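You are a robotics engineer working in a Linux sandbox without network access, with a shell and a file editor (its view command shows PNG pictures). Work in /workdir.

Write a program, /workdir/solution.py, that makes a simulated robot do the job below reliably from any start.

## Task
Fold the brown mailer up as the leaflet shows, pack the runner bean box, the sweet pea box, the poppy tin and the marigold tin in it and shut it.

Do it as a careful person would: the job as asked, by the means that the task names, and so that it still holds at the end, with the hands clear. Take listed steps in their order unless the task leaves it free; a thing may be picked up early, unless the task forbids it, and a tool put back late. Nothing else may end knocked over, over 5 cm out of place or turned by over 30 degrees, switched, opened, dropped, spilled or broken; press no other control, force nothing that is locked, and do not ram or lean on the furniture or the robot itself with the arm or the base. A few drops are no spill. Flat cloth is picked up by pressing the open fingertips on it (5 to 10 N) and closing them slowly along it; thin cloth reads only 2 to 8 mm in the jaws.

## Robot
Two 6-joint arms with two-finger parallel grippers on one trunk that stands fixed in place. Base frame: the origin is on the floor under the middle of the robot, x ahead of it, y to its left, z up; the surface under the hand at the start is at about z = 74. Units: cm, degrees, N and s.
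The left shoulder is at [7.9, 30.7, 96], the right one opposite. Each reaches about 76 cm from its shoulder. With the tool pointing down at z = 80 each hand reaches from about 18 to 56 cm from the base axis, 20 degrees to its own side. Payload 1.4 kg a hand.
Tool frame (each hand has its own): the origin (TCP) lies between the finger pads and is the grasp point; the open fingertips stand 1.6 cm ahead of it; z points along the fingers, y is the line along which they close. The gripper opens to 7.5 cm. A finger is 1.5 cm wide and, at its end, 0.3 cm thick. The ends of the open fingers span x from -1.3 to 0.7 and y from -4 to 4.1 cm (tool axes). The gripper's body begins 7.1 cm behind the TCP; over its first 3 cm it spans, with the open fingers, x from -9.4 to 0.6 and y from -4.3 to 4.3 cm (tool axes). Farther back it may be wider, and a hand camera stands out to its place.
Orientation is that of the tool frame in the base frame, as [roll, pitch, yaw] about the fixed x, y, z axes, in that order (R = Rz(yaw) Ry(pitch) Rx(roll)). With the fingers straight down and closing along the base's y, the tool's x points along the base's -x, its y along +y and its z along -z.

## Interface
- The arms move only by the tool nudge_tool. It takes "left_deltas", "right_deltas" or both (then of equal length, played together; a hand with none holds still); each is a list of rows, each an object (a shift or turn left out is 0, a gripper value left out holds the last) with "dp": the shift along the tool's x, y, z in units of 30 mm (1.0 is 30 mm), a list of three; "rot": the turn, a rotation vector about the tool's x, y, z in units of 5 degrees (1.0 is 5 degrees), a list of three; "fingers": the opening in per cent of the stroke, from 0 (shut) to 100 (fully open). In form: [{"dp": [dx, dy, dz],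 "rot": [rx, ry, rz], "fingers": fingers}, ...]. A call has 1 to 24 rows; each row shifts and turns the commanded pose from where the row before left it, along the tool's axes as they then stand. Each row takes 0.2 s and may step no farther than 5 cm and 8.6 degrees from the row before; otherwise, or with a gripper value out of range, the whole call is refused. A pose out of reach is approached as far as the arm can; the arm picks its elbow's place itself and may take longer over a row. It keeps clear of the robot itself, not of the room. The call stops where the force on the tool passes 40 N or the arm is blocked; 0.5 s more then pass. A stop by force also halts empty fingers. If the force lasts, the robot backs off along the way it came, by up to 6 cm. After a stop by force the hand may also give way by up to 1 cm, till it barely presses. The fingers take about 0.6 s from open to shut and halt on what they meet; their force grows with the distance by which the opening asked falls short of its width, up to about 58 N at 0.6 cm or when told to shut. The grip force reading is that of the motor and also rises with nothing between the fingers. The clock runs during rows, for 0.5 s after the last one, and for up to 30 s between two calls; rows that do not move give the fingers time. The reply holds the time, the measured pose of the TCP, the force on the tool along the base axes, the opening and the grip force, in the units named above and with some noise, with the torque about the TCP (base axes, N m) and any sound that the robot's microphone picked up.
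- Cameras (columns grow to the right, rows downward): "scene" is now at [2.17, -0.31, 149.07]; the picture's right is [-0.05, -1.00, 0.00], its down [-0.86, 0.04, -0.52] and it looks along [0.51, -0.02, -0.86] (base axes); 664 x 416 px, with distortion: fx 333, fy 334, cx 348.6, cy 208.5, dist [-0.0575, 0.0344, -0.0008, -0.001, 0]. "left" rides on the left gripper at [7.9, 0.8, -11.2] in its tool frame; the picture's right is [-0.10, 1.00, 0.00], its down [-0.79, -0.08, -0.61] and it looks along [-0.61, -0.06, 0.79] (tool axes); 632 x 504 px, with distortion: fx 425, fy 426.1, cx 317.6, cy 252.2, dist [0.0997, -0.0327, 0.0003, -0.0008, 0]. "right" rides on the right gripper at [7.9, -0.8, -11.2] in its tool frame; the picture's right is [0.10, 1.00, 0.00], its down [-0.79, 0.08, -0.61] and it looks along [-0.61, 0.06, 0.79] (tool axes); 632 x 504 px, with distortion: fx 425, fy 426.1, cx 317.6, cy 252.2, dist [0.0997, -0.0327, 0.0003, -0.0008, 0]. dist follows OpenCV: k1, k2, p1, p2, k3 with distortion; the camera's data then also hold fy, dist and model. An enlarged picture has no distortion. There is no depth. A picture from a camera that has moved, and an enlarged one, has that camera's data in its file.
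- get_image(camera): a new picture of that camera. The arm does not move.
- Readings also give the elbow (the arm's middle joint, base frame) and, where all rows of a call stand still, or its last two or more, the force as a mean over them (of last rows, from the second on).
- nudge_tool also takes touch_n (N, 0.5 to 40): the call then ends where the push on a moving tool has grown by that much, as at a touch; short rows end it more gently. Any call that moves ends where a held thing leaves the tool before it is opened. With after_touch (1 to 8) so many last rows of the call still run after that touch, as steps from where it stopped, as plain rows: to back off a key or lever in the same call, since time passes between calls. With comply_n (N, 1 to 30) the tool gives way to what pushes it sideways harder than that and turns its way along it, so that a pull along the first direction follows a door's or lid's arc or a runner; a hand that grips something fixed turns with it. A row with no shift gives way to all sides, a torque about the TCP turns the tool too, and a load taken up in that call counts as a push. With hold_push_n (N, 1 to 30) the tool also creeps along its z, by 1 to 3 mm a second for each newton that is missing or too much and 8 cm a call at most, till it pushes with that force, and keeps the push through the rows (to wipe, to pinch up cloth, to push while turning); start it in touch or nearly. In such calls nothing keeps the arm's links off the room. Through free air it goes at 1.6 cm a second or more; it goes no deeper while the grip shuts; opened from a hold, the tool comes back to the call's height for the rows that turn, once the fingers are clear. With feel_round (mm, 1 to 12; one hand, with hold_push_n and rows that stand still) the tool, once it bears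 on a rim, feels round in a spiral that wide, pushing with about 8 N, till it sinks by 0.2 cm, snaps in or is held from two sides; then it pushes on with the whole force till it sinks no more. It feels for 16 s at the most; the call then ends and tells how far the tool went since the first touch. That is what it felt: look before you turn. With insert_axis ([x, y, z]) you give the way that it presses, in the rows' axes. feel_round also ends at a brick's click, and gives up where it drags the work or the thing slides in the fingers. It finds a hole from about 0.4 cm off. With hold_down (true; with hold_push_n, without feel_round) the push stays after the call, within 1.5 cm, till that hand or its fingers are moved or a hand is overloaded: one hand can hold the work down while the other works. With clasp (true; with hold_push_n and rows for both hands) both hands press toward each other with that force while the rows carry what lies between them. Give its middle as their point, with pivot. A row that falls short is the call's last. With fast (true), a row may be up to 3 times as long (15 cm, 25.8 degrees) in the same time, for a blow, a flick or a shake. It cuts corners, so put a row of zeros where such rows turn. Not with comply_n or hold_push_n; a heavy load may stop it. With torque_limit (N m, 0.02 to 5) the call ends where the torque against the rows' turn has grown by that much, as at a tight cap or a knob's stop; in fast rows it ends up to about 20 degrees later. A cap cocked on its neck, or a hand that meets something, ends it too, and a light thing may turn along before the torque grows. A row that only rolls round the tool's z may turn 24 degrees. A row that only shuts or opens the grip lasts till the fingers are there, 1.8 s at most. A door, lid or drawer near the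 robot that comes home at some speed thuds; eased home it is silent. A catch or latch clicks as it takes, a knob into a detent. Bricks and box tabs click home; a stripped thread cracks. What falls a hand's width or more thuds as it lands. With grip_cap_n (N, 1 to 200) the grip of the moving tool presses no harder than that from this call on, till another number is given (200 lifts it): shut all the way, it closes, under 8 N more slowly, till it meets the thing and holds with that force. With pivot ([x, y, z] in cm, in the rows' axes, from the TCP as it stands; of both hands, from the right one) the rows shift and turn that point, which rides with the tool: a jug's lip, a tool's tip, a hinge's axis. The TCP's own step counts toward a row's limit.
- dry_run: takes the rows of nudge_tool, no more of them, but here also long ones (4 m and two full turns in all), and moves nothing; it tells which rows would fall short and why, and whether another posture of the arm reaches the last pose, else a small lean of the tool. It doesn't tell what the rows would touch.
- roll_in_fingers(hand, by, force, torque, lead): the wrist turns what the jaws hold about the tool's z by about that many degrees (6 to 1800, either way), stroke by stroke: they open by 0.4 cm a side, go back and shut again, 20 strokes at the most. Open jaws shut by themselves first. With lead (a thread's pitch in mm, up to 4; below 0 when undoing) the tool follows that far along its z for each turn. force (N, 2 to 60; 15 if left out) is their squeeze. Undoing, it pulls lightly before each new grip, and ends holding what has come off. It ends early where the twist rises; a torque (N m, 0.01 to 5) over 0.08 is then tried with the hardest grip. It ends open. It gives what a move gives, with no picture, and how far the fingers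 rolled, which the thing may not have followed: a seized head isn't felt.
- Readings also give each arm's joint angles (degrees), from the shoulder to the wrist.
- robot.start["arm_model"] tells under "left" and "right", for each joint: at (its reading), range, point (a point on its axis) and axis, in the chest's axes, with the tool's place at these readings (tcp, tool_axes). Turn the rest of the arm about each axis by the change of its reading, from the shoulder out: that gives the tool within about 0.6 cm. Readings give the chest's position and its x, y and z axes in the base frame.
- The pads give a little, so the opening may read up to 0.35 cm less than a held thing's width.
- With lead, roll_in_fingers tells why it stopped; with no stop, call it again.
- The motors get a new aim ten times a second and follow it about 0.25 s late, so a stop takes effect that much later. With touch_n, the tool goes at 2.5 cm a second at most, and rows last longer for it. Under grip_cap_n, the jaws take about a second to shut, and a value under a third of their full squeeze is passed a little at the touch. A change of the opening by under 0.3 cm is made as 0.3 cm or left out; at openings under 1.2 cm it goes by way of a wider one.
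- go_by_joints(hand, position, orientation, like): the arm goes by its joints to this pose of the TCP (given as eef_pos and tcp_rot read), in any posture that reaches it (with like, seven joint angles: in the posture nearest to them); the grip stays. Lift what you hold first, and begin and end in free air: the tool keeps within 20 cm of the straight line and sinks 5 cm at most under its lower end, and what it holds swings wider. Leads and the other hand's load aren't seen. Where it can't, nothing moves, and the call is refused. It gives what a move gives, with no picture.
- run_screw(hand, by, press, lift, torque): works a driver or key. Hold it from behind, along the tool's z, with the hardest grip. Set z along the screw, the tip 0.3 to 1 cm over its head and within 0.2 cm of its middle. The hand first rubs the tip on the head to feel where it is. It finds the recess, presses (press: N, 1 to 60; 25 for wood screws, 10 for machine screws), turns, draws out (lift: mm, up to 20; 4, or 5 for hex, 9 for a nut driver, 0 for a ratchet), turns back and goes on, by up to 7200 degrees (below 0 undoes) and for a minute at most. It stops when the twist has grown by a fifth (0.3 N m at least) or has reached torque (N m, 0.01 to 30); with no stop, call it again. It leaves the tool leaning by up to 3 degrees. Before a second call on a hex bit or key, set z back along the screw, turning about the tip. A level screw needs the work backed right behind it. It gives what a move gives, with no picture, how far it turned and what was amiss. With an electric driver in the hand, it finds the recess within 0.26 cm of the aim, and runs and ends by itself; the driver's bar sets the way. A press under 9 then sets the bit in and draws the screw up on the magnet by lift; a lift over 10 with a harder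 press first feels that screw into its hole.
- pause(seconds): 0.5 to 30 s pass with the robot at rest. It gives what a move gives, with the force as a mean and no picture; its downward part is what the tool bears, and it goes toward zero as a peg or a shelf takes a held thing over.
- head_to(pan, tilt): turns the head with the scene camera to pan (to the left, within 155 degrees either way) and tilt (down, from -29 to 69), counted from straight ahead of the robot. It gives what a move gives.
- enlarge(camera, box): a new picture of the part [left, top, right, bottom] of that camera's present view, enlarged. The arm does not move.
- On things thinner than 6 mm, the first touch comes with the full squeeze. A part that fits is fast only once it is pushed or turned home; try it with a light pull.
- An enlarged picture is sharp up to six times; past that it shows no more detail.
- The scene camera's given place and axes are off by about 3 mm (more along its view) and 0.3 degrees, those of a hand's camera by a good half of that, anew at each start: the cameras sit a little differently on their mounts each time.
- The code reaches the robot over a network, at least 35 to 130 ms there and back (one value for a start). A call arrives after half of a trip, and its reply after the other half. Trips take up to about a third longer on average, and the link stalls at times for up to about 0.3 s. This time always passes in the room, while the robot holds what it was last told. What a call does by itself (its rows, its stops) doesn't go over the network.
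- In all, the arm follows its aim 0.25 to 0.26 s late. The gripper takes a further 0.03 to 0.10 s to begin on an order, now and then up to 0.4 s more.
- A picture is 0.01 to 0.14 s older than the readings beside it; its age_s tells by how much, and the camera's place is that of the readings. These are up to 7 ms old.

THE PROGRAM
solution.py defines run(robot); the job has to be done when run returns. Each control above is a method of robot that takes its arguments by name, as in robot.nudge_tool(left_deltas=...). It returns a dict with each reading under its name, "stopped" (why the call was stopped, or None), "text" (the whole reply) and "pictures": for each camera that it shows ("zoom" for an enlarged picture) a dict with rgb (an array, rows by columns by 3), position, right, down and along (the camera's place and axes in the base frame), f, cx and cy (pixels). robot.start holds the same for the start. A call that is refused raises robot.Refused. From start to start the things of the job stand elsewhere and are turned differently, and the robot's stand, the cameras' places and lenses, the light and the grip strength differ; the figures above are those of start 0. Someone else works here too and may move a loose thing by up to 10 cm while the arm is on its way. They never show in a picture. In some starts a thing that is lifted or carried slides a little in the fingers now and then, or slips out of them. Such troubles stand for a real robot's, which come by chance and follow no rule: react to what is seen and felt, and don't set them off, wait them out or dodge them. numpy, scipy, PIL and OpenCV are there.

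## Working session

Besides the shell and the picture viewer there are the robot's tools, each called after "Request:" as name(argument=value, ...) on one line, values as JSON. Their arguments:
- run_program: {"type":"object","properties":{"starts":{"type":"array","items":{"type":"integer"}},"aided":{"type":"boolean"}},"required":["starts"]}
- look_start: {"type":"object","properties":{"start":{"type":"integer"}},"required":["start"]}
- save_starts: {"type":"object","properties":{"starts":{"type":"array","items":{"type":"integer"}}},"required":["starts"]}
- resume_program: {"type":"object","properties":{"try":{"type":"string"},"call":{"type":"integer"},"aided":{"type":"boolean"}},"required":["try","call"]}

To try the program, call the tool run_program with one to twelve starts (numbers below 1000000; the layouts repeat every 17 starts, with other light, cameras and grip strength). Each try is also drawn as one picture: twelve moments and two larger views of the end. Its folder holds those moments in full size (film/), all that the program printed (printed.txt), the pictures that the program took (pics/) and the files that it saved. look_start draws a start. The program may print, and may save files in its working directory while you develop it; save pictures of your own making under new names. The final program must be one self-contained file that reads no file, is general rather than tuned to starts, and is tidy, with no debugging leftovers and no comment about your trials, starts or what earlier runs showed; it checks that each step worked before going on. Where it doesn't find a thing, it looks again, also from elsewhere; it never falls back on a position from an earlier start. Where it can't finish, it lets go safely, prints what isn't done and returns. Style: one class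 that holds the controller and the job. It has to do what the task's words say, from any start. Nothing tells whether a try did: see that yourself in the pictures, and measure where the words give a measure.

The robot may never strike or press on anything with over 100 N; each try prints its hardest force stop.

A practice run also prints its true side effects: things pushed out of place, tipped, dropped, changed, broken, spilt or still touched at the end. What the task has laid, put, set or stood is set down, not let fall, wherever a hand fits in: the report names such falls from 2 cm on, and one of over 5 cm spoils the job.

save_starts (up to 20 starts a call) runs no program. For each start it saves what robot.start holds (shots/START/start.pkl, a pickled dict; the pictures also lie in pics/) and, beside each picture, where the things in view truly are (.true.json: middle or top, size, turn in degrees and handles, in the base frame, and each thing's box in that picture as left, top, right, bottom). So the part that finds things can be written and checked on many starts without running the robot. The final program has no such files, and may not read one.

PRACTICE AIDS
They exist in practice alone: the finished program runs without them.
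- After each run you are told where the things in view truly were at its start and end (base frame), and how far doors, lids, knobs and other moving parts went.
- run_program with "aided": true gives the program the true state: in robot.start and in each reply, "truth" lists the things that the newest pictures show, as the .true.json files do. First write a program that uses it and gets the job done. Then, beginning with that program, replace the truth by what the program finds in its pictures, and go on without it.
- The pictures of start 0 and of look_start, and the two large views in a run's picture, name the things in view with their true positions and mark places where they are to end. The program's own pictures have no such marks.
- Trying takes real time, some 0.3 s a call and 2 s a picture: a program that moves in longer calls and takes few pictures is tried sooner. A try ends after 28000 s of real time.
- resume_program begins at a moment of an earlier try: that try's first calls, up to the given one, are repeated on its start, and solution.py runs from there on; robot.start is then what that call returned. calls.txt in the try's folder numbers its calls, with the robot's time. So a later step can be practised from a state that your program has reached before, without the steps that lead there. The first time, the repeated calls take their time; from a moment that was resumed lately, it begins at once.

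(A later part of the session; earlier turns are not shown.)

```bash
cd /workdir && cat src/a_head.py src/b_motion.py
```

```text
"""Fold a roll-end mailer, pack four seed packs in it and shut it.

Lengths are in cm and angles in degrees. The mailer's own axes are u (along its
length), v (from the front wall to the lid) and w (up from the table).
"""
import re
from collections import namedtuple
from contextlib import suppress
from itertools import permutations, product

import cv2
import numpy as np
from scipy.ndimage import map_coordinates
from scipy.optimize import least_squares
from scipy.spatial import KDTree
from scipy.spatial.transform import Rotation

X, Y, Z = np.eye(3)
DOWN = np.diag([-1.0, 1.0, -1.0])
HANDS = ("left", "right")
OTHER = {"left": "right", "right": "left"}
SIDE = {"left": -1, "right": 1}  # sign of u on each hand's side of the mailer
TABLE = 74.0
STAND_FRONT = 15.4  # of the block that carries the arms, 6 to 16 cm over the table
CARD = 0.28  # thickness
HEAD_VIEWS = [dict(pan=pan, tilt=tilt) for pan, tilt in ((0, 62), (12, 58), (-12, 58), (0, 67))]

TIP = np.array([-0.25, 0.0, 1.6])  # end of the shut fingers, in tool axes
JOINTS = [0, 1, 3, 4, 5, 6]
LINK_MASS = np.array([0.6, 1.45, 1.0, 0.45, 0.35, 1.0])
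# Errors of an arm: joint zeros, mount, camera seat and sag per N m.
ERROR_MEAN = np.r_[np.zeros(18), 0.05, 0.03, 0.2, 0.35]
ERROR_SPREAD = np.r_[0.7, 0.7, 0.7, 3, 3, 3, [0.8] * 6, [0.17] * 6, 0.02, 0.03, 0.07, 0.15]
WRIST_PLAY = np.array([0, 0, 0, 0.15, 0.1, 0])
WRIST_BEND, ELBOW_BEND = 82, 38  # the most and the least that is asked of them
EASY_POSTURE = np.array([0.0, 40, 90, 30, 90, 0])
GENTLE_GRIP = 9  # N
STIFFNESS = np.array([70, 70, 70, 11, 9, 8])  # of the joints, N m per radian
# Balls (x, y, z from the fingertips, radius) that cover one finger, and the rest of the hand.
FINGER_BALLS = np.array([(0, 0, -0.8, 1.0), (-0.8, 0.3, -2.8, 1.9), (-2, 0.7, -5.5, 2.8), (-6, 0.7, -7.5, 2.6)])
HAND_BALLS = np.array([*product((-1.3, -7), (-2.5, 2.5), (-10,), (3,)), (-4.2, 0, -14, 3.6),
                       (-4.2, 0, -18, 3.6), (4, 0, -14, 1.5), (9, 0, -14, 2.6)])

HALF_BLANK = [
    (0, -10.38), (0.55, -10.53), (0.95, -10.92), (1.1, -11.45), (9.82, -11.45), (9.82, -11.27),
    (12.53, -11.05), (15, -9.66), (15, -6.35), (14.62, -5.96), (15.92, -5.82), (15.92, -5.4),
    (22.16, -5.08), (22.16, 5.08), (15.92, 5.4), (15.92, 5.82), (14.62, 5.96), (15, 6.38),
    (15, 9.73), (12.53, 11.09), (9.82, 11.27), (9.82, 11.5), (8.98, 11.5), (8.98, 11.7),
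    (9.98, 11.92), (10.97, 12.48), (11.97, 13.47), (12.96, 14.85), (13.82, 16.39), (13.82, 20.1),
    (8.98, 21.8), (8.98, 22.49), (8.47, 22.49), (8.47, 25.5), (8.2, 26.5), (7.25, 27.4),
    (6.25, 27.68), (0, 27.68)]
OUTLINE = np.array(HALF_BLANK + [(-u, v) for u, v in HALF_BLANK[-2:0:-1]])
SLOTS = [np.array([(9.2, 1.78), (9.2, 4.16), (9.65, 4.16), (9.65, 1.78)])[::a * b] * (a, b)
         for a in (1, -1) for b in (1, -1)]
# Inside corners of the outline where a fingertip can stand, and the way that each opens.
NOTCHES = [(np.array([side * u, v, 0]), np.array([side * a, b, 0])) for side in (1, -1)
           for u, v, a, b in ((11.4, 11.9, 0.96, 0.28), (15.6, 6.4, 0.7, 0.7),
                              (15.6, -6.4, 0.7, -0.7), (9.1, 22.7, 0.7, 0.7))] + [(-10.9 * Y, -Y)]
HUB = np.array([0, 5.5, 0])  # the middle of the whole blank
TABLE_HUE = np.array([-0.24, 0.22])  # log(R/G), log(G/B)

# Each panel's parent, a point on its crease, the way that it extends from there, and its
# corners in the flat blank. Of those in the middle only the half at +u is listed.
MIDDLE_PANELS = {
    "floor": (None, None, None, [(10.08, -5.65), (10.08, 5.65)]),
    "front": ("floor", (0, -5.65), (0, -1), [(9.82, -11.45), (9.82, -5.65)]),
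    "back": ("floor", (0, 5.65), (0, 1), [(9.82, 5.65), (9.82, 11.46)]),
    "lid": ("back", (0, 11.46), (0, 1), [(8.98, 11.46), (8.98, 22.46)]),
    "flap": ("lid", (0, 22.46), (0, 1),
             [(8.47, 22.46), (8.47, 25.5), (8.2, 26.5), (7.25, 27.4), (6.25, 27.68)])}
SIDE_PANELS = {
    "front ear": ("front", (9.75, 0), (1, 0), [(9.75, -11.27), (12.53, -11.05), (15, -9.66),
                                              (15, -6.35), (14.62, -5.96), (9.75, -5.96)]),
    "back ear": ("back", (9.75, 0), (1, 0), [(9.75, 5.96), (14.62, 5.96), (15, 6.38),
                                            (15, 9.73), (12.53, 11.09), (9.75, 11.27)]),
    "wing": ("lid", (8.95, 0), (1, 0), [(8.95, 11.7), (9.98, 11.92), (10.97, 12.48), (11.97, 13.47),
                                       (12.96, 14.85), (13.82, 16.39), (13.82, 20.1), (8.95, 21.8)]),
    "outer": ("floor", (10.08, 0), (1, 0), [(10.08, -5.82), (15.9, -5.82), (15.9, 5.82), (10.08, 5.82)]),
    "top": ("outer", (15.9, 0), (1, 0), [(15.9, -5.4), (16.57, -5.37), (16.57, 5.37), (15.9, 5.4)]),
    "inner": ("top", (16.57, 0), (1, 0), [(16.57, -5.37), (22.16, -5.08), (22.16, 5.08), (16.57, 5.37)])}
Panel = namedtuple("Panel", "parent crease way corners")
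PANELS = {name: Panel(parent, crease, way, np.array(half + [(-u, v) for u, v in half[::-1]]))
          for name, (parent, crease, way, half) in MIDDLE_PANELS.items()}
PANELS.update({
    f"{hand} {name}": Panel(parent if parent in MIDDLE_PANELS else f"{hand} {parent}",
                            (side * crease[0], 0), (side, 0), np.array(corners[::side]) * (side, 1))
    for hand, side in SIDE.items() for name, (parent, crease, _, corners) in SIDE_PANELS.items()})

# Where the mailer stands, and how far each panel is folded (for the floor: tipped).
State = namedtuple("State", "origin axes angles")
FOLD_RANGE = {"floor": (0, 30), "front": (0, 96), "back": (0, 96), "lid": (-35, 95), "flap": (-35, 100),
              "ear": (-35, 120), "wing": (-35, 120), "outer": (0, 95), "top": (0, 110), "inner": (0, 115)}
LOCKED_SIDE = {"outer": 90, "top": 86, "inner": 93, "front ear": 90, "back ear": 90}

Kind = namedtuple("Kind", "size hue")
PACKS = {"runner bean box": Kind((8.5, 5.2, 2.0), (-0.54, 0.51)),
         "sweet pea box": Kind((7.5, 4.8, 1.8), (0.37, -0.62)),
         "poppy tin": Kind((6.2, 4.2, 1.7), (1.05, 0.1)),
         "marigold tin": Kind((6.2, 4.2, 1.7), (0.55, 0.8))}
# A pack as it lies: the middle of its underside, its axes, and its size along them.
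Pack = namedtuple("Pack", "foot axes size")
# A hand's hold on a pack: the fingertips' place and axes in the pack's axes, and its width there.
Grasp = namedtuple("Grasp", "hand tip axes width")

# Where the fingertips are to be, how far open, and the force (N) that they are to exert.
Waypoint = namedtuple("Waypoint", "tip axes opening push", defaults=(None, None, np.zeros(3)))


class Unfinished(Exception):
    """A step of the job could not be done."""


class Interrupted(Unfinished):
    """A try at a step went wrong on the way; after a new look it may be made again."""


def vec(*values):
    return np.array(values, float)


def unit(v):
    return np.asarray(v, float) / np.linalg.norm(v)


def sin(degrees):
    return np.sin(np.radians(degrees))


def cos(degrees):
    return np.cos(np.radians(degrees))


def wrap(degrees, period=360):
    return (degrees + period / 2) % period - period / 2


def turn(axis, degrees=1.0):
    """Rotation matrix about a unit axis, or for a rotation vector in degrees."""
    return cv2.Rodrigues(np.radians(np.asarray(axis, float) * degrees))[0]


def turn_of(matrix):
    """Rotation vector, in degrees."""
    return Rotation.from_matrix(matrix).as_rotvec(degrees=True)


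def frame(z, x):
    """Tool axes with the fingers along z and the camera's side toward x."""
    z = unit(z)
    x = unit(x - np.dot(x, z) * z)
    return np.column_stack([x, np.cross(z, x), z])


def locked_side(hand):
    """The angles that are fixed once the walls on this hand's side are locked."""
    return {"front": 89, "back": 89.5, **{f"{hand} {part}": angle for part, angle in LOCKED_SIDE.items()}}


def folded(angles):
    """For each panel, the rotation and shift that take it from the flat blank to its place."""
    tipped = turn(X, -angles.get("floor", 0))  # about the back crease
    poses = {"floor": (tipped, CARD / 2 * Z + 5.65 * (Y - tipped[:, 1]))}
    for name, (parent, crease, way, _) in PANELS.items():
        if parent:
            rotation, shift = poses[parent]
            bent = rotation @ turn((way[1], -way[0], 0), angles.get(name, 0))
            poses[name] = bent, shift + (rotation - bent)[:, :2] @ crease
    return poses


def panel_points(corners, gap=1.5):
    """Points that cover a panel."""
    grid = np.array([*product(*map(np.arange, corners.min(0), corners.max(0), (gap, gap)))])
    return np.vstack([corners, along_edges(corners, gap)[0].reshape(-1, 2), grid[depth_in(corners, grid) > 0.5]])


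def camera_pose(picture):
    return picture["position"], np.column_stack([picture[k] for k in ("right", "down", "along")])


def posed(picture, position, axes):
    return dict(picture, position=position, right=axes[:, 0], down=axes[:, 1], along=axes[:, 2])


def project(picture, points):
    """Pixels of points; those far outside the view come out negative."""
    d = np.asarray(points, float) - picture["position"]
    depth = d @ picture["along"]
    ahead = depth > 0.55 * np.linalg.norm(d, axis=-1)
    depth = np.where(ahead, depth, 1.0)
    x, y = d @ picture["right"] / depth, d @ picture["down"] / depth
    if "dist" in picture:
        k1, k2, p1, p2, k3 = picture["dist"]
        r2 = x * x + y * y
        gain = 1 + r2 * (k1 + r2 * (k2 + r2 * k3))
        x, y = (x * gain + 2 * p1 * x * y + p2 * (r2 + 2 * x * x),
                y * gain + 2 * p2 * x * y + p1 * (r2 + 2 * y * y))
    pixels = np.stack([picture["f"] * x + picture["cx"],
                       picture.get("fy", picture["f"]) * y + picture["cy"]], -1)
    return np.where(ahead[..., None], pixels, -99.0)


def in_view(picture, pixels, border=0):
    height, width = picture["rgb"].shape[:2]
    return np.all((pixels > border) & (pixels < vec(width, height) - 1 - border), axis=-1)


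def sample(image, pixels):
    """Values of an image on a grid of pixels."""
    pixels = pixels.astype(np.float32)
    return cv2.remap(np.asarray(image, np.float32), pixels[..., 0], pixels[..., 1], cv2.INTER_LINEAR)


def depth_in(polygon, points):
    """How far points lie inside a convex counter-clockwise polygon; negative outside."""
    edges = np.roll(polygon, -1, 0) - polygon
    inward = edges[:, ::-1] * (-1, 1) / np.linalg.norm(edges, axis=1)[:, None]
    return np.min(np.asarray(points)[..., :2] @ inward.T - np.sum(polygon * inward, axis=1), axis=-1)


def hand_hull(opening):
    """Outermost points of the fingers, the gripper's body and the camera, from the fingertips."""
    fingers = [(x, side * (opening / 2 + thick), z) for side in (-1, 1)
               for z, thick, back in ((0, 0.3, -0.6), (-2.6, 0.9, -2.8), (-5.6, 2.3, -5.8))
               for x in (back, 0.85)]
    return np.array(fingers + [*product((-9.2, -4, 0.9), (-4.3, 0, 4.3), (-8.7,)),
                               *product((10.6,), (-2, 2), (-12.3, -15.5))])


def hover(point):
    """Where the fingertips wait, a little short of a waypoint."""
    return point.tip - 4 * point.axes[:, 2] + 1.2 * Z


def along_edges(polygon, gap=0.4):
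    """Points along a counter-clockwise polygon, and the outward normals there."""
    points, normals = [], []
    for a, b in zip(polygon, np.roll(polygon, -1, 0)):
        length = np.linalg.norm(b - a)
        count = int(length / gap + 0.2)
        for k in range(count):
            points.append(a + (b - a) * (k + 0.5) / count)
            normals.append(vec(b[1] - a[1], a[0] - b[0]) / length)
    return np.array(points), np.array(normals)


def blank_model():
    """A map of the panels in the flat blank (10 cells a cm), their corners, and points on their edges.

    A corner is (panel, u, v, w). An edge point has its direction too, and 1 if it is a cut edge.
    """
    cells, corners, edges = np.full((600, 600), 255, np.uint8), [], []
    for k, panel in enumerate(PANELS.values()):
        cv2.fillConvexPoly(cells, np.round(10 * panel.corners + 300).astype(np.int32), k)
        corners += [(k, *corner, w) for corner in panel.corners for w in (-CARD / 2, CARD / 2)]
        for point, normal in zip(*along_edges(panel.corners, 0.7)):
            cut = all(depth_in(other.corners, point + 0.08 * normal) < 0 for other in PANELS.values())
            if cut or normal @ (panel.way or (0, 0)) < -0.999:
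                edges.append((k, *point, 0, -normal[1], normal[0], 0, cut))
    edges += [(0, *point, 0, -normal[1], normal[0], 0, 1)
              for slot in SLOTS for point, normal in zip(*along_edges(slot, 0.55))]
    return cells, np.array(corners), np.array(edges)


PANEL_MAP, CORNERS, EDGES = blank_model()


def panel_poses(state):
    """Rotations and shifts that take the panels from the flat blank into the room."""
    rotations, shifts = map(np.array, zip(*folded(state.angles).values()))
    return state.axes @ rotations, state.origin + shifts @ state.axes.T


def placed(poses, points):
    """Points of the flat blank, each with its panel's number in front, in the room."""
    panels = points[:, 0].astype(int)
    return np.einsum("nij,nj->ni", poses[0][panels], points[:, 1:4]) + poses[1][panels]


def silhouette(picture, poses):
    pixels = np.round(16 * project(picture, placed(poses, CORNERS))).astype(np.int32)
    shape = np.zeros(picture["rgb"].shape[:2], np.uint8)
    for corners in np.split(pixels, 1 + np.flatnonzero(np.diff(CORNERS[:, 0]))):
        cv2.fillConvexPoly(shape, cv2.convexHull(corners), 1, shift=4)
    return shape


def in_sight(picture, poses, points):
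    """Which points no panel hides from the camera."""
    rotations, shifts = poses
    eye = np.einsum("ki,kij->kj", picture["position"] - shifts, rotations)[:, None]
    local = (points - shifts[:, None]) @ rotations
    part = local[..., 2] / (local[..., 2] - eye[..., 2])
    cells = np.clip(10 * (local + part[..., None] * (eye - local)) + 300.5, 0, 599).astype(int)
    crossed = PANEL_MAP[cells[..., 1], cells[..., 0]] == np.arange(len(eye))[:, None]
    return ~np.any(crossed & (part > 0.004), axis=0)


def crowding(places, x, y, size, weight):
    """How many edges lie on one another at each edge point of a picture; they share their credit."""
    i, j = KDTree(places).query_pairs(0.75, output_type="ndarray").T
    i, j = np.r_[i, j], np.r_[j, i]
    dx, dy = (places[i] - places[j]).T
    near = (np.maximum(1 - np.abs(dx * x[i] + dy * y[i]) / 0.7, 0)
            * np.maximum(1 - np.abs(dx * y[i] - dy * x[i]) / 0.4, 0))
    return np.maximum((size + np.bincount(i, near * size[j], len(size))) / (0.7 * weight), 1)


def likeness(picture, evidence):
    """A function that tells how well a state of the mailer fits a picture's colours and edges."""
    level = cv2.GaussianBlur(np.log(picture["rgb"][..., 0].astype(np.float32) + 12), (0, 0), 0.8)
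    dy, dx = np.gradient(level)
    slopes = cv2.GaussianBlur(np.dstack([dy * dy, -2 * dx * dy, dx * dx]), (0, 0), 1.3)
    scale = picture["f"] / 80  # pixels to a cm
    onward = EDGES[:, :4] + np.pad(0.35 * EDGES[:, 4:7], ((0, 0), (1, 0)))
< truncated lines 316-390 >
...       angles = EASY_POSTURE if guess is None else guess
        for _ in range(40):
            now, now_axes, points, joint_axes = self.forward(hand, angles)
            miss = np.r_[tcp - now, 15 * cv2.Rodrigues(axes @ now_axes.T)[0].ravel()]
            if np.linalg.norm(miss) < 0.01:
                low, high = chain["range"].T
                return angles, min(np.min(angles - low), np.min(high - angles))
            jacobian = np.vstack([np.cross(joint_axes, now - points).T, 15 * joint_axes.T])
            step = np.degrees(np.linalg.solve(jacobian.T @ jacobian + (0.3 + miss @ miss) * np.eye(6),
                                              jacobian.T @ miss))
            angles = angles + step * min(1, 25 / np.abs(step).max())
            angles[2] = max(angles[2], 1)
        return angles, -10 * np.linalg.norm(miss)

    def gravity_torques(self, hand, angles):
        tcp, axes, points, joint_axes = self.forward(hand, angles)
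        centres = np.vstack([points[0], (points[1:4] + points[2:5]) / 2,
                             tcp + axes @ (-4.4, 0, -16.6), tcp + axes @ (-4, 0, -8.5)])
        moments = [LINK_MASS[j:] @ (centres[j:] - points[j]) for j in range(6)]
        return 0.0981 * np.sum(np.cross(moments, -Z) * joint_axes, axis=1)

    def true_pose(self, hand, angles, errors=None, torques=None):
        """Where the TCP truly is at these joint readings."""
        errors = self.errors[hand] if errors is None else errors
        torques = self.gravity_torques(hand, angles) if torques is None else torques
        sag = np.r_[0, errors[18:], 0] * torques + WRIST_PLAY * np.tanh(torques / 0.05)
        tcp, axes, points, _ = self.forward(hand, angles + errors[:6] + sag)
        mount = turn(errors[9:12])
        return points[0] + errors[6:9] + mount @ (tcp - points[0]), mount @ axes

    def true_camera(self, hand, tcp, axes, errors=None):
        errors = self.errors[hand] if errors is None else errors
        position, view = self.camera_seat[hand]
        return tcp + axes @ (position + errors[12:15]), axes @ turn(errors[15:18]) @ view

    def reading(self, hand):
        return (np.array(self.reply[hand + "_eef_pos"]),
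                Rotation.from_euler("xyz", self.reply[hand + "_tcp_rot"], degrees=True).as_matrix())

    def joints(self, hand, pose=None):
        """Joint angles at a pose as it is read (the present one by default)."""
        guess = np.array(self.reply[hand + "_joint angles"])[JOINTS]
        return self.inverse(hand, *(pose or self.reading(hand)), guess)[0]

    def tip(self, hand, pose=None):
        """True place of the fingertips' middle, and the true tool axes."""
        tcp, axes = self.true_pose(hand, self.joints(hand, pose))
        return tcp + axes @ TIP, axes

    def jacobian(self, hand, angles):
        """How the tip moves with the joints, in m per radian."""
        tcp, axes, points, joint_axes = self.forward(hand, angles)
        return np.cross(joint_axes, tcp + axes @ TIP - points).T / 100

    def order_for(self, hand, tip, axes, push, angles):
        """The pose to command so that the tip truly gets there and pushes with that force.

        Where the wrist would bend or the elbow stretch too far, the hand leans as much as it must.
        """
        for _ in range(15):
            read, read_axes, _, joint_axes = self.forward(hand, angles)
            tcp, true_axes = self.true_pose(hand, angles)
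            order = tip - axes @ TIP + read - tcp, read_axes @ true_axes.T @ axes
            before, solved = angles, self.inverse(hand, *order, angles)[0]
            if solved[2] > ELBOW_BEND / 2:
                angles = solved
            lean = (0.6 * (solved[3] - np.clip(solved[3], -WRIST_BEND, WRIST_BEND))
                    + 0.12 * max(ELBOW_BEND - solved[2], 0))
            if abs(lean) > 0.4:
                axes = turn(joint_axes[3], -np.clip(lean, -4, 4)) @ axes
            elif np.abs(angles - before).max() < 1:
                break
        if push.any():
            give = np.degrees(push @ self.jacobian(hand, angles) / STIFFNESS)
            limits = self.chain[hand]["range"] + (1.5, -1.5)
            order = self.forward(hand, np.clip(angles + give, *limits.T))[:2]
        return order, angles

    # ----- Motion -----

    def rows_through(self, ways, step, swing):
        """Cut the hands' waypoints into rows that they play together, slowing down toward the table."""
        rows = {hand: [] for hand in ways}
        last = {hand: self.aim[hand] for hand in ways}
        for k in range(max(len(way) for way in ways.values())):
            legs, count = {}, 1
            for hand, way in ways.items():
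                start, goal = last[hand], Waypoint(*way[min(k, len(way) - 1)])
                last[hand] = goal = goal._replace(
                    tip=start.tip if goal.tip is None else np.array(goal.tip, float),
                    axes=start.axes if goal.axes is None else goal.axes)
                spin = turn_of(start.axes.T @ goal.axes)
                legs[hand] = start, goal, spin
                count = max(count, int(np.linalg.norm(goal.tip - start.tip) / step + 0.999),
                            int(np.linalg.norm(goal.push - start.push) / 3 + 0.999),
                            int(np.linalg.norm(spin) / swing + 0.999))
            part = 0
            while part < 1:
                stride = 1 / count
                for start, goal, _ in legs.values():
                    sink = max(start.tip[2] - goal.tip[2], 1e-6)
                    stride = min(stride, max(0.4 * (start.tip[2] - part * sink - TABLE), 0.6) / sink)
                part = part + stride if part + stride < 0.999 else 1
                for hand, (start, goal, spin) in legs.items():
                    opening = goal.opening
                    if opening is not None and start.opening is not None:
                        opening = start.opening + part * (opening - start.opening)
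                    rows[hand].append(Waypoint(
                        start.tip + part * (goal.tip - start.tip), start.axes @ turn(spin, part),
                        opening, start.push + part * (goal.push - start.push)))
        return rows

    def move(self, ways, step=4.0, swing=8.0, carrying=False, **options):
        """Play waypoints for one hand or both. False if the move was cut short.

        Card that snaps away from the fingers stops a call; unless carrying, the move goes on.
        """
        rows = self.rows_through(ways, step, swing)
        total = len(next(iter(rows.values())))
        for first in range(0, total, 24):
            deltas = {hand + "_deltas": self.deltas(hand, rows[hand][first:first + 24])
                      for hand in rows}
            self.reply = self.robot.nudge_tool(**deltas, **options)
            self.trace(deltas)
            text = self.reply["text"]
            self.clicks += "".join(re.findall("heard:.*", text)).count("click")
            if self.reply["stopped"] or "out of reach" in text:
                aims, self.astray = dict(self.aim), True
                for hand in HANDS:
                    self.command[hand] = self.reading(hand)
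                    self.aim[hand] = Waypoint(*self.tip(hand))
                slipped = re.search(r"row (\d+).*held thing left", text)
                if carrying or not slipped:
                    return False
                done = first + int(slipped[1]) - 1
                rest = {hand: rows[hand][done:] if hand in rows else [aims[hand]] for hand in HANDS}
                return self.move(rest, step, swing, **options)
        return True

    def go(self, ways, **options):
        """A move that has to run to its end."""
        if not self.move(ways, **options):
            raise Interrupted("a move was cut short")

    def deltas(self, hand, rows):
        """The rows as steps from the commanded pose."""
        angles, steps = self.joints(hand, self.command[hand]), []
        for row in rows:
            (last, last_axes), aim = self.command[hand], self.aim[hand]
            shift, spin = np.zeros(3), np.zeros(3)
            if not all(np.allclose(row[k], aim[k]) for k in (0, 1, 3)):
                (order, axes), angles = self.order_for(hand, row.tip, row.axes, row.push, angles)
                shift, spin = last_axes.T @ (order - last), turn_of(last_axes.T @ axes)
                shift *= min(1, 4.9 / max(np.linalg.norm(shift), 1e-9))
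                spin *= min(1, 8.5 / max(np.linalg.norm(spin), 1e-9))
            steps.append({"dp": (shift / 3).tolist(), "rot": (spin / 5).tolist()})
            if row.opening is not None:
                steps[-1]["fingers"] = float(np.clip(row.opening / 7.5 * 100, 0, 100))
            self.command[hand] = last + last_axes @ shift, last_axes @ turn(spin)
            self.aim[hand] = row if row.opening is not None else row._replace(opening=aim.opening)
        return steps

    def lag(self, hand):
        """How far the tip stays from its aim: the push that it gives, as by a spring."""
        return self.tip(hand)[0] - self.aim[hand][0]

    def gap(self, hand):
        return self.reply[hand + "_finger_gap"]

    def arm_balls(self, hand, angles, opening):
        """Centres and radii of balls that cover the hand, the wrist and the forearm."""
        tcp, axes, points, _ = self.forward(hand, angles + self.errors[hand][:6])
        finger = FINGER_BALLS + (0, opening / 2, 0, 0)
        balls = np.vstack([finger, finger * (1, -1, 1, 1), HAND_BALLS])
        centres = tcp + (balls[:, :3] + TIP) @ axes.T
        motor = points[4] + 0.6 * (points[4] - tcp - axes @ (-4.4, 0, -16.6))
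        return (np.vstack([centres, motor, (motor + points[3]) / 2, np.linspace(points[3], points[2], 6)[:3]]),
                np.r_[balls[:, 3], 4, 4.2, 4.2, 4.2, 4.2])

    def card_points(self):
        """Points that cover the mailer as it now stands."""
        return self.origin + np.vstack([panel_points(PANELS[name].corners) @ rotation[:, :2].T + shift
                                        for name, (rotation, shift) in folded(self.angles).items()]) @ self.axes.T

    def obstacles(self, hand):
        """Points on the mailer, on the packs and round the other arm."""
        points = [self.card_points()] + [pack.foot + pack.size * (a, b, 1) @ pack.axes.T
                                         for pack in self.packs.values() for a, b in product((-0.5, 0, 0.5), repeat=2)]
        other = OTHER[hand]
        centres, radii = self.arm_balls(other, self.joints(other), self.gap(other))
        points += [centres + (radii[:, None] + 1) * way for way in (X, -X, Y, -Y, Z, -Z)]
        return KDTree(np.vstack(points))

    def clearance(self, hand, angles, opening, obstacles):
        """How far the arm stays from the things, the table, the stand and what is beside the table."""
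        centres, radii = self.arm_balls(hand, angles, opening)
        x, y, z = centres.T
        distances = (obstacles.query(centres)[0], z - TABLE, 1 - depth_in(self.leaflet, centres),
                     np.hypot(np.maximum(x - STAND_FRONT, 0), np.maximum(np.abs(z - 85) - 5.5, 0)),
                     6 + y - self.top[:, 1].min(), 6 + self.top[:, 1].max() - y)
        return np.min(distances - radii)

    def route(self, hand, first, last, opening):
        """Joint angles on a way between two postures that gives the obstacles a wide berth."""
        def leg(a, b):
            return np.linspace(a, b, int(np.abs((b - a) * (1.5, 1.5, 1.5, 1, 1, 0.7)).max() / 7) + 2)[1:]

        if self.origin is None:
            return leg(first, last)
        obstacles, rng = self.obstacles(hand), np.random.default_rng(0)
        ends = [self.clearance(hand, angles, opening, obstacles) for angles in (first, last)]
        low, high = (self.chain[hand]["range"] + (8, -8)).T
        best, least = None, np.inf
        for spread in np.r_[0, np.linspace(3, 22, 250)]:
            via = first + rng.uniform(0.15, 0.85, 6 if spread else 1) * (last - first)
            via = np.clip(via + spread * rng.normal(size=6), low, high)
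            path = np.vstack([leg(first, via), leg(via, last)])
            cost = 0.01 * len(path)
            for k, angles in enumerate(path[:-1]):
                wanted = min(3.5, ends[0] + 0.5 * k, ends[1] + 0.5 * (len(path) - 2 - k))
                cost += max(wanted - self.clearance(hand, angles, opening, obstacles), 0) ** 2
                if cost > least:
                    break
            if cost < least:
                best, least = path, cost
                if cost < 0.01 * len(path) + 0.1:
                    break
        self.dev_route(hand, spread, best, least, ends)
        return best

    def way_to(self, hand, tip, axes, opening=None):
        """Waypoints that take a free hand to a pose by its joints, never below both its ends."""
        last = self.order_for(hand, tip, axes, np.zeros(3), EASY_POSTURE)[1]
        path = self.route(hand, self.joints(hand, self.command[hand]), last, max(self.gap(hand), opening or 0))
        floor, way = min(self.aim[hand].tip[2], tip[2]), []
        for angles in path[:-1]:
            tcp, turned = self.true_pose(hand, angles)
            way.append(Waypoint(np.maximum(tcp + turned @ TIP, (-np.inf, -np.inf, floor)), turned, opening))
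        return way + [Waypoint(tip, axes, opening)]

    def park(self):
        """Draw the hands up and take them out of the scene camera's view."""
        places = {hand: vec(26, -46 * SIDE[hand], 96) for hand in HANDS}
        for _ in range(3):
            ways = {hand: [(np.r_[aim.tip[:2], TABLE + 7], None)]
                    for hand, aim in self.aim.items() if aim.tip[2] < TABLE + 5}
            if ways:
                self.move(ways)
            ways = {hand: self.way_to(hand, place, DOWN) for hand, place in places.items()
                    if np.linalg.norm(self.aim[hand].tip - place) > 2}
            if not ways or self.move(ways, step=4.8):
                break
            self.let_go()
        for hand in HANDS if self.astray else ():
            with suppress(self.robot.Refused):
                self.reply = self.robot.go_by_joints(
                    hand=hand, position=(places[hand] + Z).tolist(), orientation=[180, 0, 180])
                self.command[hand] = places[hand] + Z, DOWN
                self.aim[hand] = Waypoint(*self.tip(hand, self.command[hand]))
        self.astray = False

    def let_go(self):
        """Open the fingers that hold something, and draw both hands back the way that they point."""
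        ways = {}
        for hand in HANDS:
            (tip, axes), gap = self.tip(hand), self.gap(hand)
            opening = 0 if gap < 0.1 else 2.5 if gap < 0.6 else 7.5
            ways[hand] = [(tip, axes, opening)] * 3 + [(tip - 9 * axes[:, 2] + Z, axes)]
        self.move(ways, step=1.5, grip_cap_n=200)

    def at(self, u, v, w=0.0):
        """A point given in the mailer's axes."""
        return self.origin + self.axes @ vec(u, v, w)
```

```bash
cd /workdir && cat src/f_fold.py src/i_job.py
```

```text
    # ----- Folding: the front and back walls -----

    def tool(self, toward_u, toward_v, camera_side=(0, -1)):
        """Tool axes with the fingers down, but tilted by these angles toward +u and +v."""
        slope = np.tan(np.radians([toward_u, toward_v]))
        return self.axes @ frame(np.r_[slope, -1], vec(*camera_side, 0))

    def on(self, panel, u, v, angles, axes=None, opening=None, press=0.0, shove=0.0, off=0.4):
        """A waypoint on a panel's outer face, at the place that is (u, v) in the flat blank.

        The panel is pressed the way that it folds, and shoved toward its crease.
        """
        rotation, shift = folded({**self.angles, "floor": 0, **angles})[panel]
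        push = rotation @ np.r_[-shove * vec(*PANELS[panel].way), press]
        return Waypoint(self.at(*(rotation @ vec(u, v, -off) + shift)), axes, opening, self.axes @ push)

    @staticmethod
    def by_pad(point, outward):
        """The same waypoint for the pad of one open finger: the one on the outward side."""
        across = point.axes[:, 1] * np.sign(point.axes[:, 1] @ outward)
        return point._replace(tip=point.tip - across * point.opening / 2)

    def pinning(self, u, v, axes, force):
        """Waypoints that come down on flat card and pin it to the table."""
        return [(self.at(u, v, 1.6), axes, 0), (self.at(u, v, 0.5), axes, 0, -force * Z)]

    def lift_edge(self, hand, edge, angles, shove):
        """Swing flat card up by the friction of a pad on its edge; anew and harder if it slips off."""
        for shove in shove + np.arange(4):
            self.go({hand: [edge(5, 1.2), edge(0, 1, -3)]})
            self.go({hand: [edge(0, 0, -4, shove), edge(0, 0, -2, shove), edge(0, 0, -2, shove)]}, step=1)
            self.go({hand: [edge(a, 0, min(a / 4, 2.5), shove) for a in angles]}, step=1)
            give = self.tip(hand, self.command[hand])[0] - self.aim[hand].tip
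            self.st("lift %d lag %.2f" % (shove, self.lag(hand) @ give / (give @ give)), hand)
            if self.lag(hand) @ give < 0.55 * give @ give:
                return self.go({hand: [edge(0.7 * angles[-1], shove=0.4 * shove), edge(0.45 * angles[-1], 0.3),
                                       edge(0.45 * angles[-1], 3)]}, step=1.5)
            self.go({hand: [edge(angles[-1], 2)]})
        raise Interrupted("the card slipped off the finger")

    def raise_walls(self):
        """With the lid to one side: crease the front and back walls so that they stay up."""
        rear, fore = HANDS if self.axes[1, 1] > 0 else HANDS[::-1]
        near = -np.sign(self.axes[0, 0])
        u = 3 * near * (1 if self.origin[0] > 35.5 else -1)

        def lean(angle):
            return frame(vec(0, -near * sin(angle), -cos(angle)), -X)

        def swung(angle, radius):
            return self.at(u, 5.65 + radius * cos(angle), radius * sin(angle))

        def edge(angle, beyond=0.0, lift=0.0, shove=0.0):
            push = self.axes @ turn(X, -angle) @ vec(0, shove, lift)
            point = Waypoint(swung(180 - angle, 17.1 + beyond), self.tool(0, 5, (near, 0)), 7.5, push)
            return self.by_pad(point, -self.axes[:, 1])

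        def front(angle, press=0.0, shove=0.0, off=0.4):
            return self.on("front", u, -10.15, {"front": angle}, lean(54 + angle / 12), 0, press, shove, off)

        def back(angle, press=0.0, off=0.4):
            return self.on("back", u, 11.4, {"back": angle}, lean(-56), 0, press, off=off)

        rest = max(self.angles["back"], 6)
        if self.angles["front"] < 14:
            # A little fold in the back crease leaves both ends of the blank off the table.
            self.go({rear: self.way_to(rear, self.at(u, 7.5, 8), lean(-50), 0) + self.pinning(u, 7.5, lean(-50), 18),
                     fore: self.way_to(fore, *edge(25, 3)[:3])})
            self.lift_edge(fore, edge, (3, 8, 16, 26, 35), 12)
            self.st("rocked")
            to_floor = [(self.at(u, 7.5, 0.5), None), (self.at(u, 7, 3), lean(-34)), (self.at(u, 0, 3), None)]
        else:
            self.go({rear: self.way_to(rear, self.at(u, 1, 9), lean(-34), 0),
                     fore: self.way_to(fore, self.at(u, -17, 9), lean(8), 0)})
            to_floor = [(self.at(u, 0, 3), None)]
        # The shut fingers slide under the front wall and fold it over.
        self.go({fore: [(self.at(u, -16, 7), lean(8), 0), (self.at(u, -15, 3), lean(54)),
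                        (self.at(u, -13, 0.65), None)]})
        self.st("ramp", fore)
        self.go({fore: [(self.at(u, -9.6, 0.65), None)]}, step=1.2)
        self.go({rear: to_floor})
        self.go({rear: [(self.at(u, 0, 0.5), None, 0, -18 * Z)]}, step=1)
        self.go({fore: [front(a, 6.5) for a in (15, 30, 50, 70, 90, 110, 125, 138)]}, step=1.5)
        self.go({fore: [front(144, 9), front(145, 12, 5)]})
        self.st("front over", fore)
        if self.tip(fore)[0][2] < TABLE + 1.1:
            raise Interrupted("the front wall was missed")
        # The folded front wall pins the mailer while the other hand goes round behind the lid.
        low = max(rest - 12, 0)
        self.go({rear: [(self.at(u, 0.3, 0.5), None), (self.at(u, 3, 6), None), (swung(rest + 12, 25.5), None),
                        (swung(low + 7, 25), lean(-56)), (swung(low + 1.5, 23.7), None)]})
        self.st("ramp", rear)
        self.go({rear: [(swung(low + 1.8, 21), None), (swung(low + 3, 20), None)]}, step=1.2)
        self.go({rear: [(swung(a, radius), lean(-tilt)) for a, radius, tilt in (
            (10, 20, 58), (20, 19.8, 64), (30, 19.5, 68), (40, 18.5, 68), (50, 16, 68), (58, 13, 66), (67, 10, 62),
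            (78, 7, 58)) if a > low] + [back(a, 5.5) for a in (100, 120, 132, 142)]}, step=2)
        self.st("back over", rear, fore)
        self.go({fore: [front(145, 11, 3)], rear: [back(146, 8)]})
        for _ in range(2):
            self.robot.pause(seconds=22)
        self.st("pressed", rear, fore)
        self.go({fore: [front(140, 8, 4)], rear: [back(a, off=0.5) for a in (135, 110, 85, 55)]
                 + [(self.at(u, 17, 5), lean(-50))]}, step=1.5)
        self.go({fore: [front(a, off=0.5) for a in (135, 110, 80, 55)] + [(self.at(u, -14, 6), lean(40))]}, step=2)
        # As it springs back, the front wall pushes the mailer off the finger.
        self.origin, self.axes = self.at(0, 2), self.axes @ turn(Z, 1.5 * u)
        self.angles.update(floor=0, front=86, back=83)

    def carry_plan(self, origin, yaw):
        """The hand and the waypoints that take the mailer by its front wall farthest toward a pose."""
        spin = wrap(yaw - turn_of(self.axes)[2])
        wall, _ = folded(self.angles)["front"]
        card, plans = KDTree(self.card_points()), []
        for hand, u, side, lean in product(HANDS, (-6, -3, 3, 6), (1, -1), (-25, 0, 25)):
            if (self.chain[hand]["point"][0] - self.origin) @ self.axes[:, 1] > -5:
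                continue
            axes = self.axes @ wall @ turn(Z, lean) @ frame(Y, side * X)
            tip = self.on("front", u, -8.6, {}, off=0).tip
            way, angles = [], self.reach(hand, tip - 3 * axes[:, 2], axes)
            for part in np.linspace(0, 1, 9):
                swing, place = turn(Z, part * spin), self.origin + part * (origin - self.origin)
                pose = place + swing @ (tip - self.origin), swing @ axes
                if angles is None or (angles := self.reach(hand, *pose, angles)) is None:
                    break
                centres, radii = (balls[-9:] for balls in self.arm_balls(hand, angles, 0))
                if np.min(card.query(self.origin + (centres - place) @ swing)[0] - radii) < 1.2:
                    break
                way.append(Waypoint(*pose))
                cost = abs(u) + abs(lean) / 5 + way[0].tip[1] * SIDE[hand] - 50 * len(way)
                plans.append((cost, hand, way[:], place, swing @ self.axes))
        if not plans:
            raise Unfinished("the front wall is out of reach")
        return min(plans, key=lambda plan: plan[0])[1:]

    def facing_place(self):
        """Where the mailer is to stand while its front wall faces the robot."""
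        return vec(min(max(40.3, self.top[:, 0].min() + 8), self.farthest() - 1.2), self.middle, TABLE)

    def farthest(self):
        """How far out the mailer may stand and leave the wrists room in front of the leaflet."""
        return max(self.leaflet[:, 0].min() - 19, 39.5)

    def is_facing(self, slack=1.0):
        return (np.linalg.norm(self.origin - self.facing_place()) < 2 * slack and self.origin[0] < self.farthest()
                and abs(wrap(turn_of(self.axes)[2] + 90)) < 6 * slack)

    def carry(self):
        """Take the mailer by its front wall and turn it to face the robot, as far as one grip goes."""
        hand, way, origin, axes = self.carry_plan(self.facing_place(), -90)
        first, last = way[0], way[-1]
        self.log("carry", hand, len(way))
        self.go({hand: self.way_to(hand, first.tip - 7 * first.axes[:, 2], first.axes, 4) + [first]})
        self.go({hand: [(None, None, 0)]}, grip_cap_n=20)
        self.go({hand: [(point.tip + 0.4 * Z, point.axes) for point in way] + [last]}, step=2, swing=5)
        self.origin, self.axes = origin, axes
        self.go({hand: [(None, None, 3), (None, None, 3), (last.tip - 7 * last.axes[:, 2], None)]},
                grip_cap_n=200)

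    # ----- Folding: the ears and the sides -----

    def pin_floor(self, hand, u, force, v=-0.7):
        """Reach into the mailer and pin its floor."""
        axes = self.tool(-30 * SIDE[hand], 27)
        inside = self.at(u, -0.7, 1.6)
        self.go({hand: self.way_to(hand, inside - 10 * axes[:, 2], axes, 0) + [(inside, axes)]
                 + self.pinning(u, v, axes, force)})
        if self.reply[hand + "_ft_force"][2] > 25:
            self.go({hand: [self.aim[hand]._replace(push=-force * 23 / self.reply[hand + "_ft_force"][2] * Z)]})

    def unpin(self, hand):
        tip, axes = self.aim[hand][:2]
        inside = self.at((tip - self.origin) @ self.axes[:, 0], -0.7, 1.6)
        self.go({hand: [(tip, axes), (tip + Z, axes), (inside, axes), (inside - 11 * axes[:, 2], axes)]})

    def ears_out(self, hand):
        return [ear for ear in ("back", "front") if self.angles[f"{hand} {ear} ear"] < 87]

    def fold_ears(self, hand):
        """Bend the ears of one side well past square, so that they stay turned in.

        The pinning hand leans the front wall out a little, which keeps its ear off the floor.
        """
        side, other = SIDE[hand], OTHER[hand]
        # The ear's angle, and how far the hand leans out, leans to the robot and is rolled there.
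        leans = {"back": ([0, 60, 90, 145], [50, 45, 40, 25], [14, 18, 28, 38], [0, 0, 0, 0]),
                 "front": ([0, 60, 90, 145], [15, 30, 35, 38], [22, 16, 10, 0], [2.4, 0.9, 0.3, 0])}
        self.pin_floor(other, -2 * side, 16, -2.4 if self.angles["front"] > 80 else -0.7)
        self.angles["front"] = min(self.angles["front"], 80)
        self.st("pinned", other)
        for ear in self.ears_out(hand):
            name, (stages, out, back, aside) = f"{hand} {ear} ear", leans[ear]
            v, most, outside = (7.8, 157, 19) if ear == "back" else (-7.8, 144, 13.8)
            start = self.angles[name]
            clear = -3 * self.axes @ unit(folded(self.angles)[name][0][:, 2] * (1, 1, 0))

            def behind(angle, press=0.0, u=13.8):
                axes = self.tool(-side * np.interp(angle, stages, out), np.interp(angle, stages, back),
                                 (side * np.interp(angle, stages, aside), -1))
                return self.on(name, side * u, v, {name: angle}, axes, 0, press)

            first = behind(start, u=outside)
            self.go({hand: self.way_to(hand, first.tip + clear + 8 * Z, first.axes, 0)
                     + [(first.tip + clear, None), (behind(start).tip + clear, None)]})
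            self.st("behind", hand)
            self.angles[name] = 45
            self.go({hand: [behind(a, np.clip(a / 10, 0, 2.3)) for a in (start, 25, 50, 75, 100, 120, 140, most)
                            if a >= start]}, step=1.5)
            self.st(name, hand)
            if side * self.lag(hand) @ self.axes[:, 0] < 1.5:
                self.angles[name] = 95
                self.robot.pause(seconds=14)
            self.go({hand: [behind(a) for a in (135, 115, 95, 65)]}, step=1)
            self.go({hand: [(self.at(side * 16, np.sign(v) * 3, 7), None)]})
        self.unpin(other)

    def square_walls(self, hand):
        """Nudge the back and front walls upright, from where folding the ears has left them."""
        side = SIDE[hand]

        def back(angle, press=0.0, u=8.3):
            return self.on("back", side * u, 9.4, {"back": angle}, self.tool(-66 * side, 18), 0, press, off=1.1)

        def front(angle, press=0.0):
            return self.on("front", side * 4, -9.6, {"front": angle}, self.tool(-25 * side, 18, (side, -1)), 0, press)

        wide = 1.2 * self.axes[:, 1]
        self.go({hand: self.way_to(hand, self.at(side * 19, 3, 7), back(0).axes, 0)
                 + [(back(50, u=16).tip + wide, None), (back(50).tip + wide, None)]})
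        self.go({hand: [back(70), back(92, 3.5)]}, step=1)
        self.go({hand: [back(90), back(70)]}, step=0.5)
        self.go({hand: [back(65, u=16), (self.at(side * 17, -4, 9), front(0).axes), (front(45).tip + 7 * Z, None),
                        front(45)]})
        self.go({hand: [front(70), front(91, 2)]}, step=1)
        self.go({hand: [front(70)]}, step=0.6)
        self.go({hand: [(front(55).tip + 8 * Z, None)]})
        self.angles.update(front=85, back=85)
        self.st("square")

    def bend(self, hand):
        """How far a side's inner wall is bent from its outer wall."""
        return self.angles[hand + " top"] + self.angles[hand + " inner"]

    def on_inner(self, hand, outer, bend, u, *more, **named):
        """A waypoint on a side's inner wall, with the outer wall up and the two bent so far."""
        angles = {f"{hand} outer": outer, f"{hand} top": bend / 2, f"{hand} inner": bend / 2}
        return self.on(f"{hand} inner", SIDE[hand] * u, 0, angles, *more, **named)

    def curl_side(self, hand):
        """Bend the end of a side's flat strip up a little, and slide the shut fingers under it."""
        side = SIDE[hand]

        def edge(bend, beyond=0.0, lift=0.0, shove=0.0):
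            point = self.on_inner(hand, 0, bend, 22.1 + beyond, self.tool(-12 * side, 3), 2.8, lift, shove, off=0.14)
            return self.by_pad(point, side * self.axes[:, 0])

        self.go({hand: self.way_to(hand, *edge(50, 4)[:3])})
        self.lift_edge(hand, edge, (5, 12, 25, 40, 54, 66), 8)
        self.go({hand: [(self.at(side * 25, 0, 6), None), (self.at(side * 25, 0, 6), self.tool(-54 * side, 10), 0),
                        (self.at(side * 23.6, 0, 0.75), None)]})
        self.st("ramp", hand)
        self.go({hand: [(self.at(side * 21.3, 0, 0.75), None), (self.at(side * 20.1, 0, 1.1), None)]}, step=0.8)

    def roll_side(self, hand):
        """Stand a side's outer wall up against the ears, and turn its inner wall in over them."""
        side, outer, bend = SIDE[hand], self.angles[hand + " outer"], max(self.bend(hand), 35)

        def behind(outer, bend, lean, opening, press=0.0, u=19.8, off=0.2):
            point = self.on_inner(hand, outer, bend, u, self.tool(-side * lean, 22), opening, press, off=off)
            return self.by_pad(point, -side * self.axes[:, 0])

        rise = [(a, bend, lean, opening) for a, lean, opening in (
            (0, 48, 0), (15, 45, 1.5), (40, 38, 5), (65, 33, 7.5), (90, 30, 7.5)) if a > outer - 15]
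        if outer < 15:
            self.curl_side(hand)
        else:
            self.go({hand: self.way_to(hand, *behind(outer, bend, *rise[0][2:], off=2.5)[:3])})
        self.go({hand: [behind(*stage, 2) for stage in rise]}, step=0.8)
        self.st("up", hand)
        self.go({OTHER[hand]: [self.aim[OTHER[hand]]._replace(push=-13 * Z)],
                 hand: [behind(90, *stage) for stage in (
                     (60, 30, 7.5, 4), (90, 22, 7.5, 3.5, 20.3), (115, 14, 7, 3.5, 20.6)) if stage[0] > bend - 25]},
                step=1)
        self.st("over", hand)

    def gather_side(self, hand):
        """Come astride a side that has sprung back curled, stand it up and turn its inner wall down."""
        side, name = SIDE[hand], hand + " outer"

        def astride(outer, lean, opening, press=0.0, off=0.2):
            point = self.on(name, side * 15, 0, {name: outer}, self.tool(-side * lean, 22), opening, press, off=off)
            return self.by_pad(point, side * self.axes[:, 0])

        first = astride(self.angles[name], 42, 7.5, off=0.6)
        self.go({hand: self.way_to(hand, first.tip - 5 * first.axes[:, 2], first.axes, 7.5) + [first]})
        self.st("astride", hand)
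        for stage in ((70, 38, 7.5, 2), (90, 35, 7.5, 3.5), (90, 30, 4.4, 3.5), (90, 12, 4.4, 3.5), (90, 0, 4.4, 3)):
            self.go({hand: [astride(*stage)]}, step=0.8)
            self.st(str(stage), hand)

    def seat_tabs(self, hand):
        """A hard pinch brings a side's tabs over their slots, and under a light one they can be pushed in.

        The gripper often sticks between the two, so its force is checked.
        """
        pinch = Waypoint(self.at(SIDE[hand] * 9.6, 0, 2.1), self.tool(0, 22), 0)
        for _ in range(14):
            self.move({hand: [pinch._replace(opening=1.7)] * 2}, step=0.5)
            for cap in (200, 5):
                self.move({hand: [pinch] * 3}, grip_cap_n=cap)
            self.sl("pinched", hand)
            if not 0.6 < self.gap(hand) < 1.6:
                raise Interrupted("the side wall is not between the fingers")
            for down in (9, 14, 19, 23) if self.reply[hand + "_gripper_force"] < 16 else ():
                if self.clicks < 2 and self.tip(hand)[0][2] > TABLE + 0.8:
                    self.move({hand: [pinch._replace(push=-down * Z)]})
                    self.sl("  down %d" % down, hand)
            if self.clicks >= 2:
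                break
        self.go({hand: [pinch, pinch._replace(opening=3), pinch._replace(opening=3)]}, grip_cap_n=200)

    def lock_side(self, hand):
        """Roll a side's wall over, pinch it flat and push its two tabs home in the floor."""
        side, other, upright = SIDE[hand], OTHER[hand], self.tool(0, 22)
        self.pin_floor(other, side, 22)
        self.st("pinned", other)
        if self.angles[hand + " outer"] > 80:
            self.go({hand: self.way_to(hand, self.at(side * 8, -3, 10), upright, 7)
                     + [(self.at(side * 8, 0, 2.8), upright)]})
        else:
            if not self.locked and min(self.angles["front"], self.angles["back"]) < 82:
                self.square_walls(hand)
            (self.gather_side if self.angles[hand + " outer"] > 30 and self.bend(hand) > 70 else self.roll_side)(hand)
        self.angles.update({f"{hand} {part}": angle for part, angle in LOCKED_SIDE.items()})
        inward = -2 * side * self.axes[:, 0]
        for gap, w, down in ((4.6, 2.8, 2), (3.2, 1.6, 4), (2.3, 1.1, 4)):
            self.go({hand: [(self.at(side * (10.2 - gap / 2), 0, w), upright, gap, inward - down * Z)]}, step=0.6)
            self.sl("gap %.1f" % gap, hand)
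        # From here on the other hand only keeps the mailer from being lifted.
        self.move({other: [(self.aim[other].tip + 0.7 * Z, None)]})
        self.seat_tabs(hand)
        self.go({hand: [(self.at(side * 9.5, -3, 10), None)]})
        self.unpin(other)

    def press_side(self, hand):
        """Press a rolled side wall right down on its tabs."""
        side = SIDE[hand]
        top = Waypoint(self.at(side * 9.7, 0, 6.1), self.tool(-8 * side, 20, (side, 0)), 0)
        if self.move({hand: self.way_to(hand, top.tip + 3 * Z, top.axes, 0) + [top]}):
            self.move({hand: [top._replace(push=-down * Z) for down in (12, 22, 22, 22, 0)]})
        self.sl("pressed", hand)
        self.move({hand: [(self.aim[hand].tip + 4 * Z, None)]})
        self.look()

    # ----- The job -----

    def repeat(self, action, done, *outcomes, tries=4):
        """Act and look until the mailer is as wanted. Outcomes are what a failed try may leave."""
        for _ in range(tries):
            if done():
                return
            try:
                action()
            except Interrupted as trouble:
                print(f"Looking again: {trouble}.")
                self.log("INTERRUPTED", trouble)
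                self.let_go()
            self.look(*outcomes)
        if not done():
            raise Unfinished("the card does not stay as it should")

    def prepare(self):
        """Find the table and the blank, and calibrate both arms on the blank."""
        self.move({hand: [(None, None, 0)] for hand in HANDS})
        self.park()
        for head in HEAD_VIEWS:
            self.robot.head_to(**head)
            try:
                self.survey()
                self.find_blank()
                break
            except Unfinished as trouble:
                print(f"Looking again: {trouble}.")
        else:
            raise Unfinished("the flat mailer was not found")
        for hand in HANDS:
            self.calibrate(hand)

    def face_robot(self):
        if len(self.locked) == 2:
            self.repeat(self.square_up, lambda: self.is_facing(1.3), tries=6)
        elif not self.is_facing(2):
            self.repeat(self.carry, self.is_facing, tries=6)

    def do_walls(self):
        self.place_blank()
        self.repeat(self.raise_walls, lambda: min(self.angles["front"], self.angles["back"]) > 72,
                    dict(front=84, back=14, floor=12), dict(front=20, back=6, floor=6), dict(front=84, back=40))
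        self.repeat(self.carry, self.is_facing, tries=6)

    def do_ears(self):
        for hand in HANDS[::-1]:
            self.face_robot()
            self.repeat(lambda: self.fold_ears(hand), lambda: not self.ears_out(hand), dict(front=78, back=66))

    def do_side(self, hand):
        def parts(*angles):
            return {f"{hand} {part}": angle for part, angle in zip(LOCKED_SIDE, angles)}

        def act():
            if self.angles[hand + " outer"] < 15 and self.ears_out(hand):
                self.fold_ears(hand)
            else:
                self.lock_side(hand)

        self.face_robot()
        self.clicks = 0
        self.repeat(act, lambda: self.clicks >= 2 and self.angles[hand + " outer"] > 80,
                    parts(0, 2, 14), parts(48, 15, 25), parts(50, 45, 60), tries=5)
        self.angles.update(locked_side(hand))
        self.seen = self.state()
        self.locked.append(hand)
        self.press_side(hand)

    def do_creases(self):
        for hand in HANDS:
            self.repeat(lambda: self.crease_wing(hand), lambda: self.angles[hand + " wing"] > 85, {hand + " wing": 62})
        self.repeat(self.crease_flap, lambda: self.angles["flap"] > 28)

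    def do_lid(self):
        self.repeat(self.tuck, lambda: self.angles["lid"] > 86,
                    dict(lid=24, flap=58), dict(lid=44, flap=50), dict(lid=55, flap=35))

    def steps(self):
        return {"finding the mailer": self.prepare,
                "laying the seed packs aside": self.clear_table,
                "raising the front and back walls": self.do_walls,
                "folding the ears in": self.do_ears,
                "locking the right side": lambda: self.do_side("right"),
                "locking the left side": lambda: self.do_side("left"),
                "packing the seeds": self.pack,
                "bending the wings and the flap in": self.do_creases,
                "shutting the lid": self.do_lid}

    def work(self):
        steps = self.steps()
        for k, step in enumerate(steps.values()):
            try:
                step()
            except (Unfinished, self.robot.Refused) as trouble:
                print(f"Stopped, as {trouble}. Not done: {'; '.join(list(steps)[k:])}.")
                with suppress(self.robot.Refused):
                    self.let_go()
                    self.park()
                return
        print("The mailer is folded, packed and shut.")
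```

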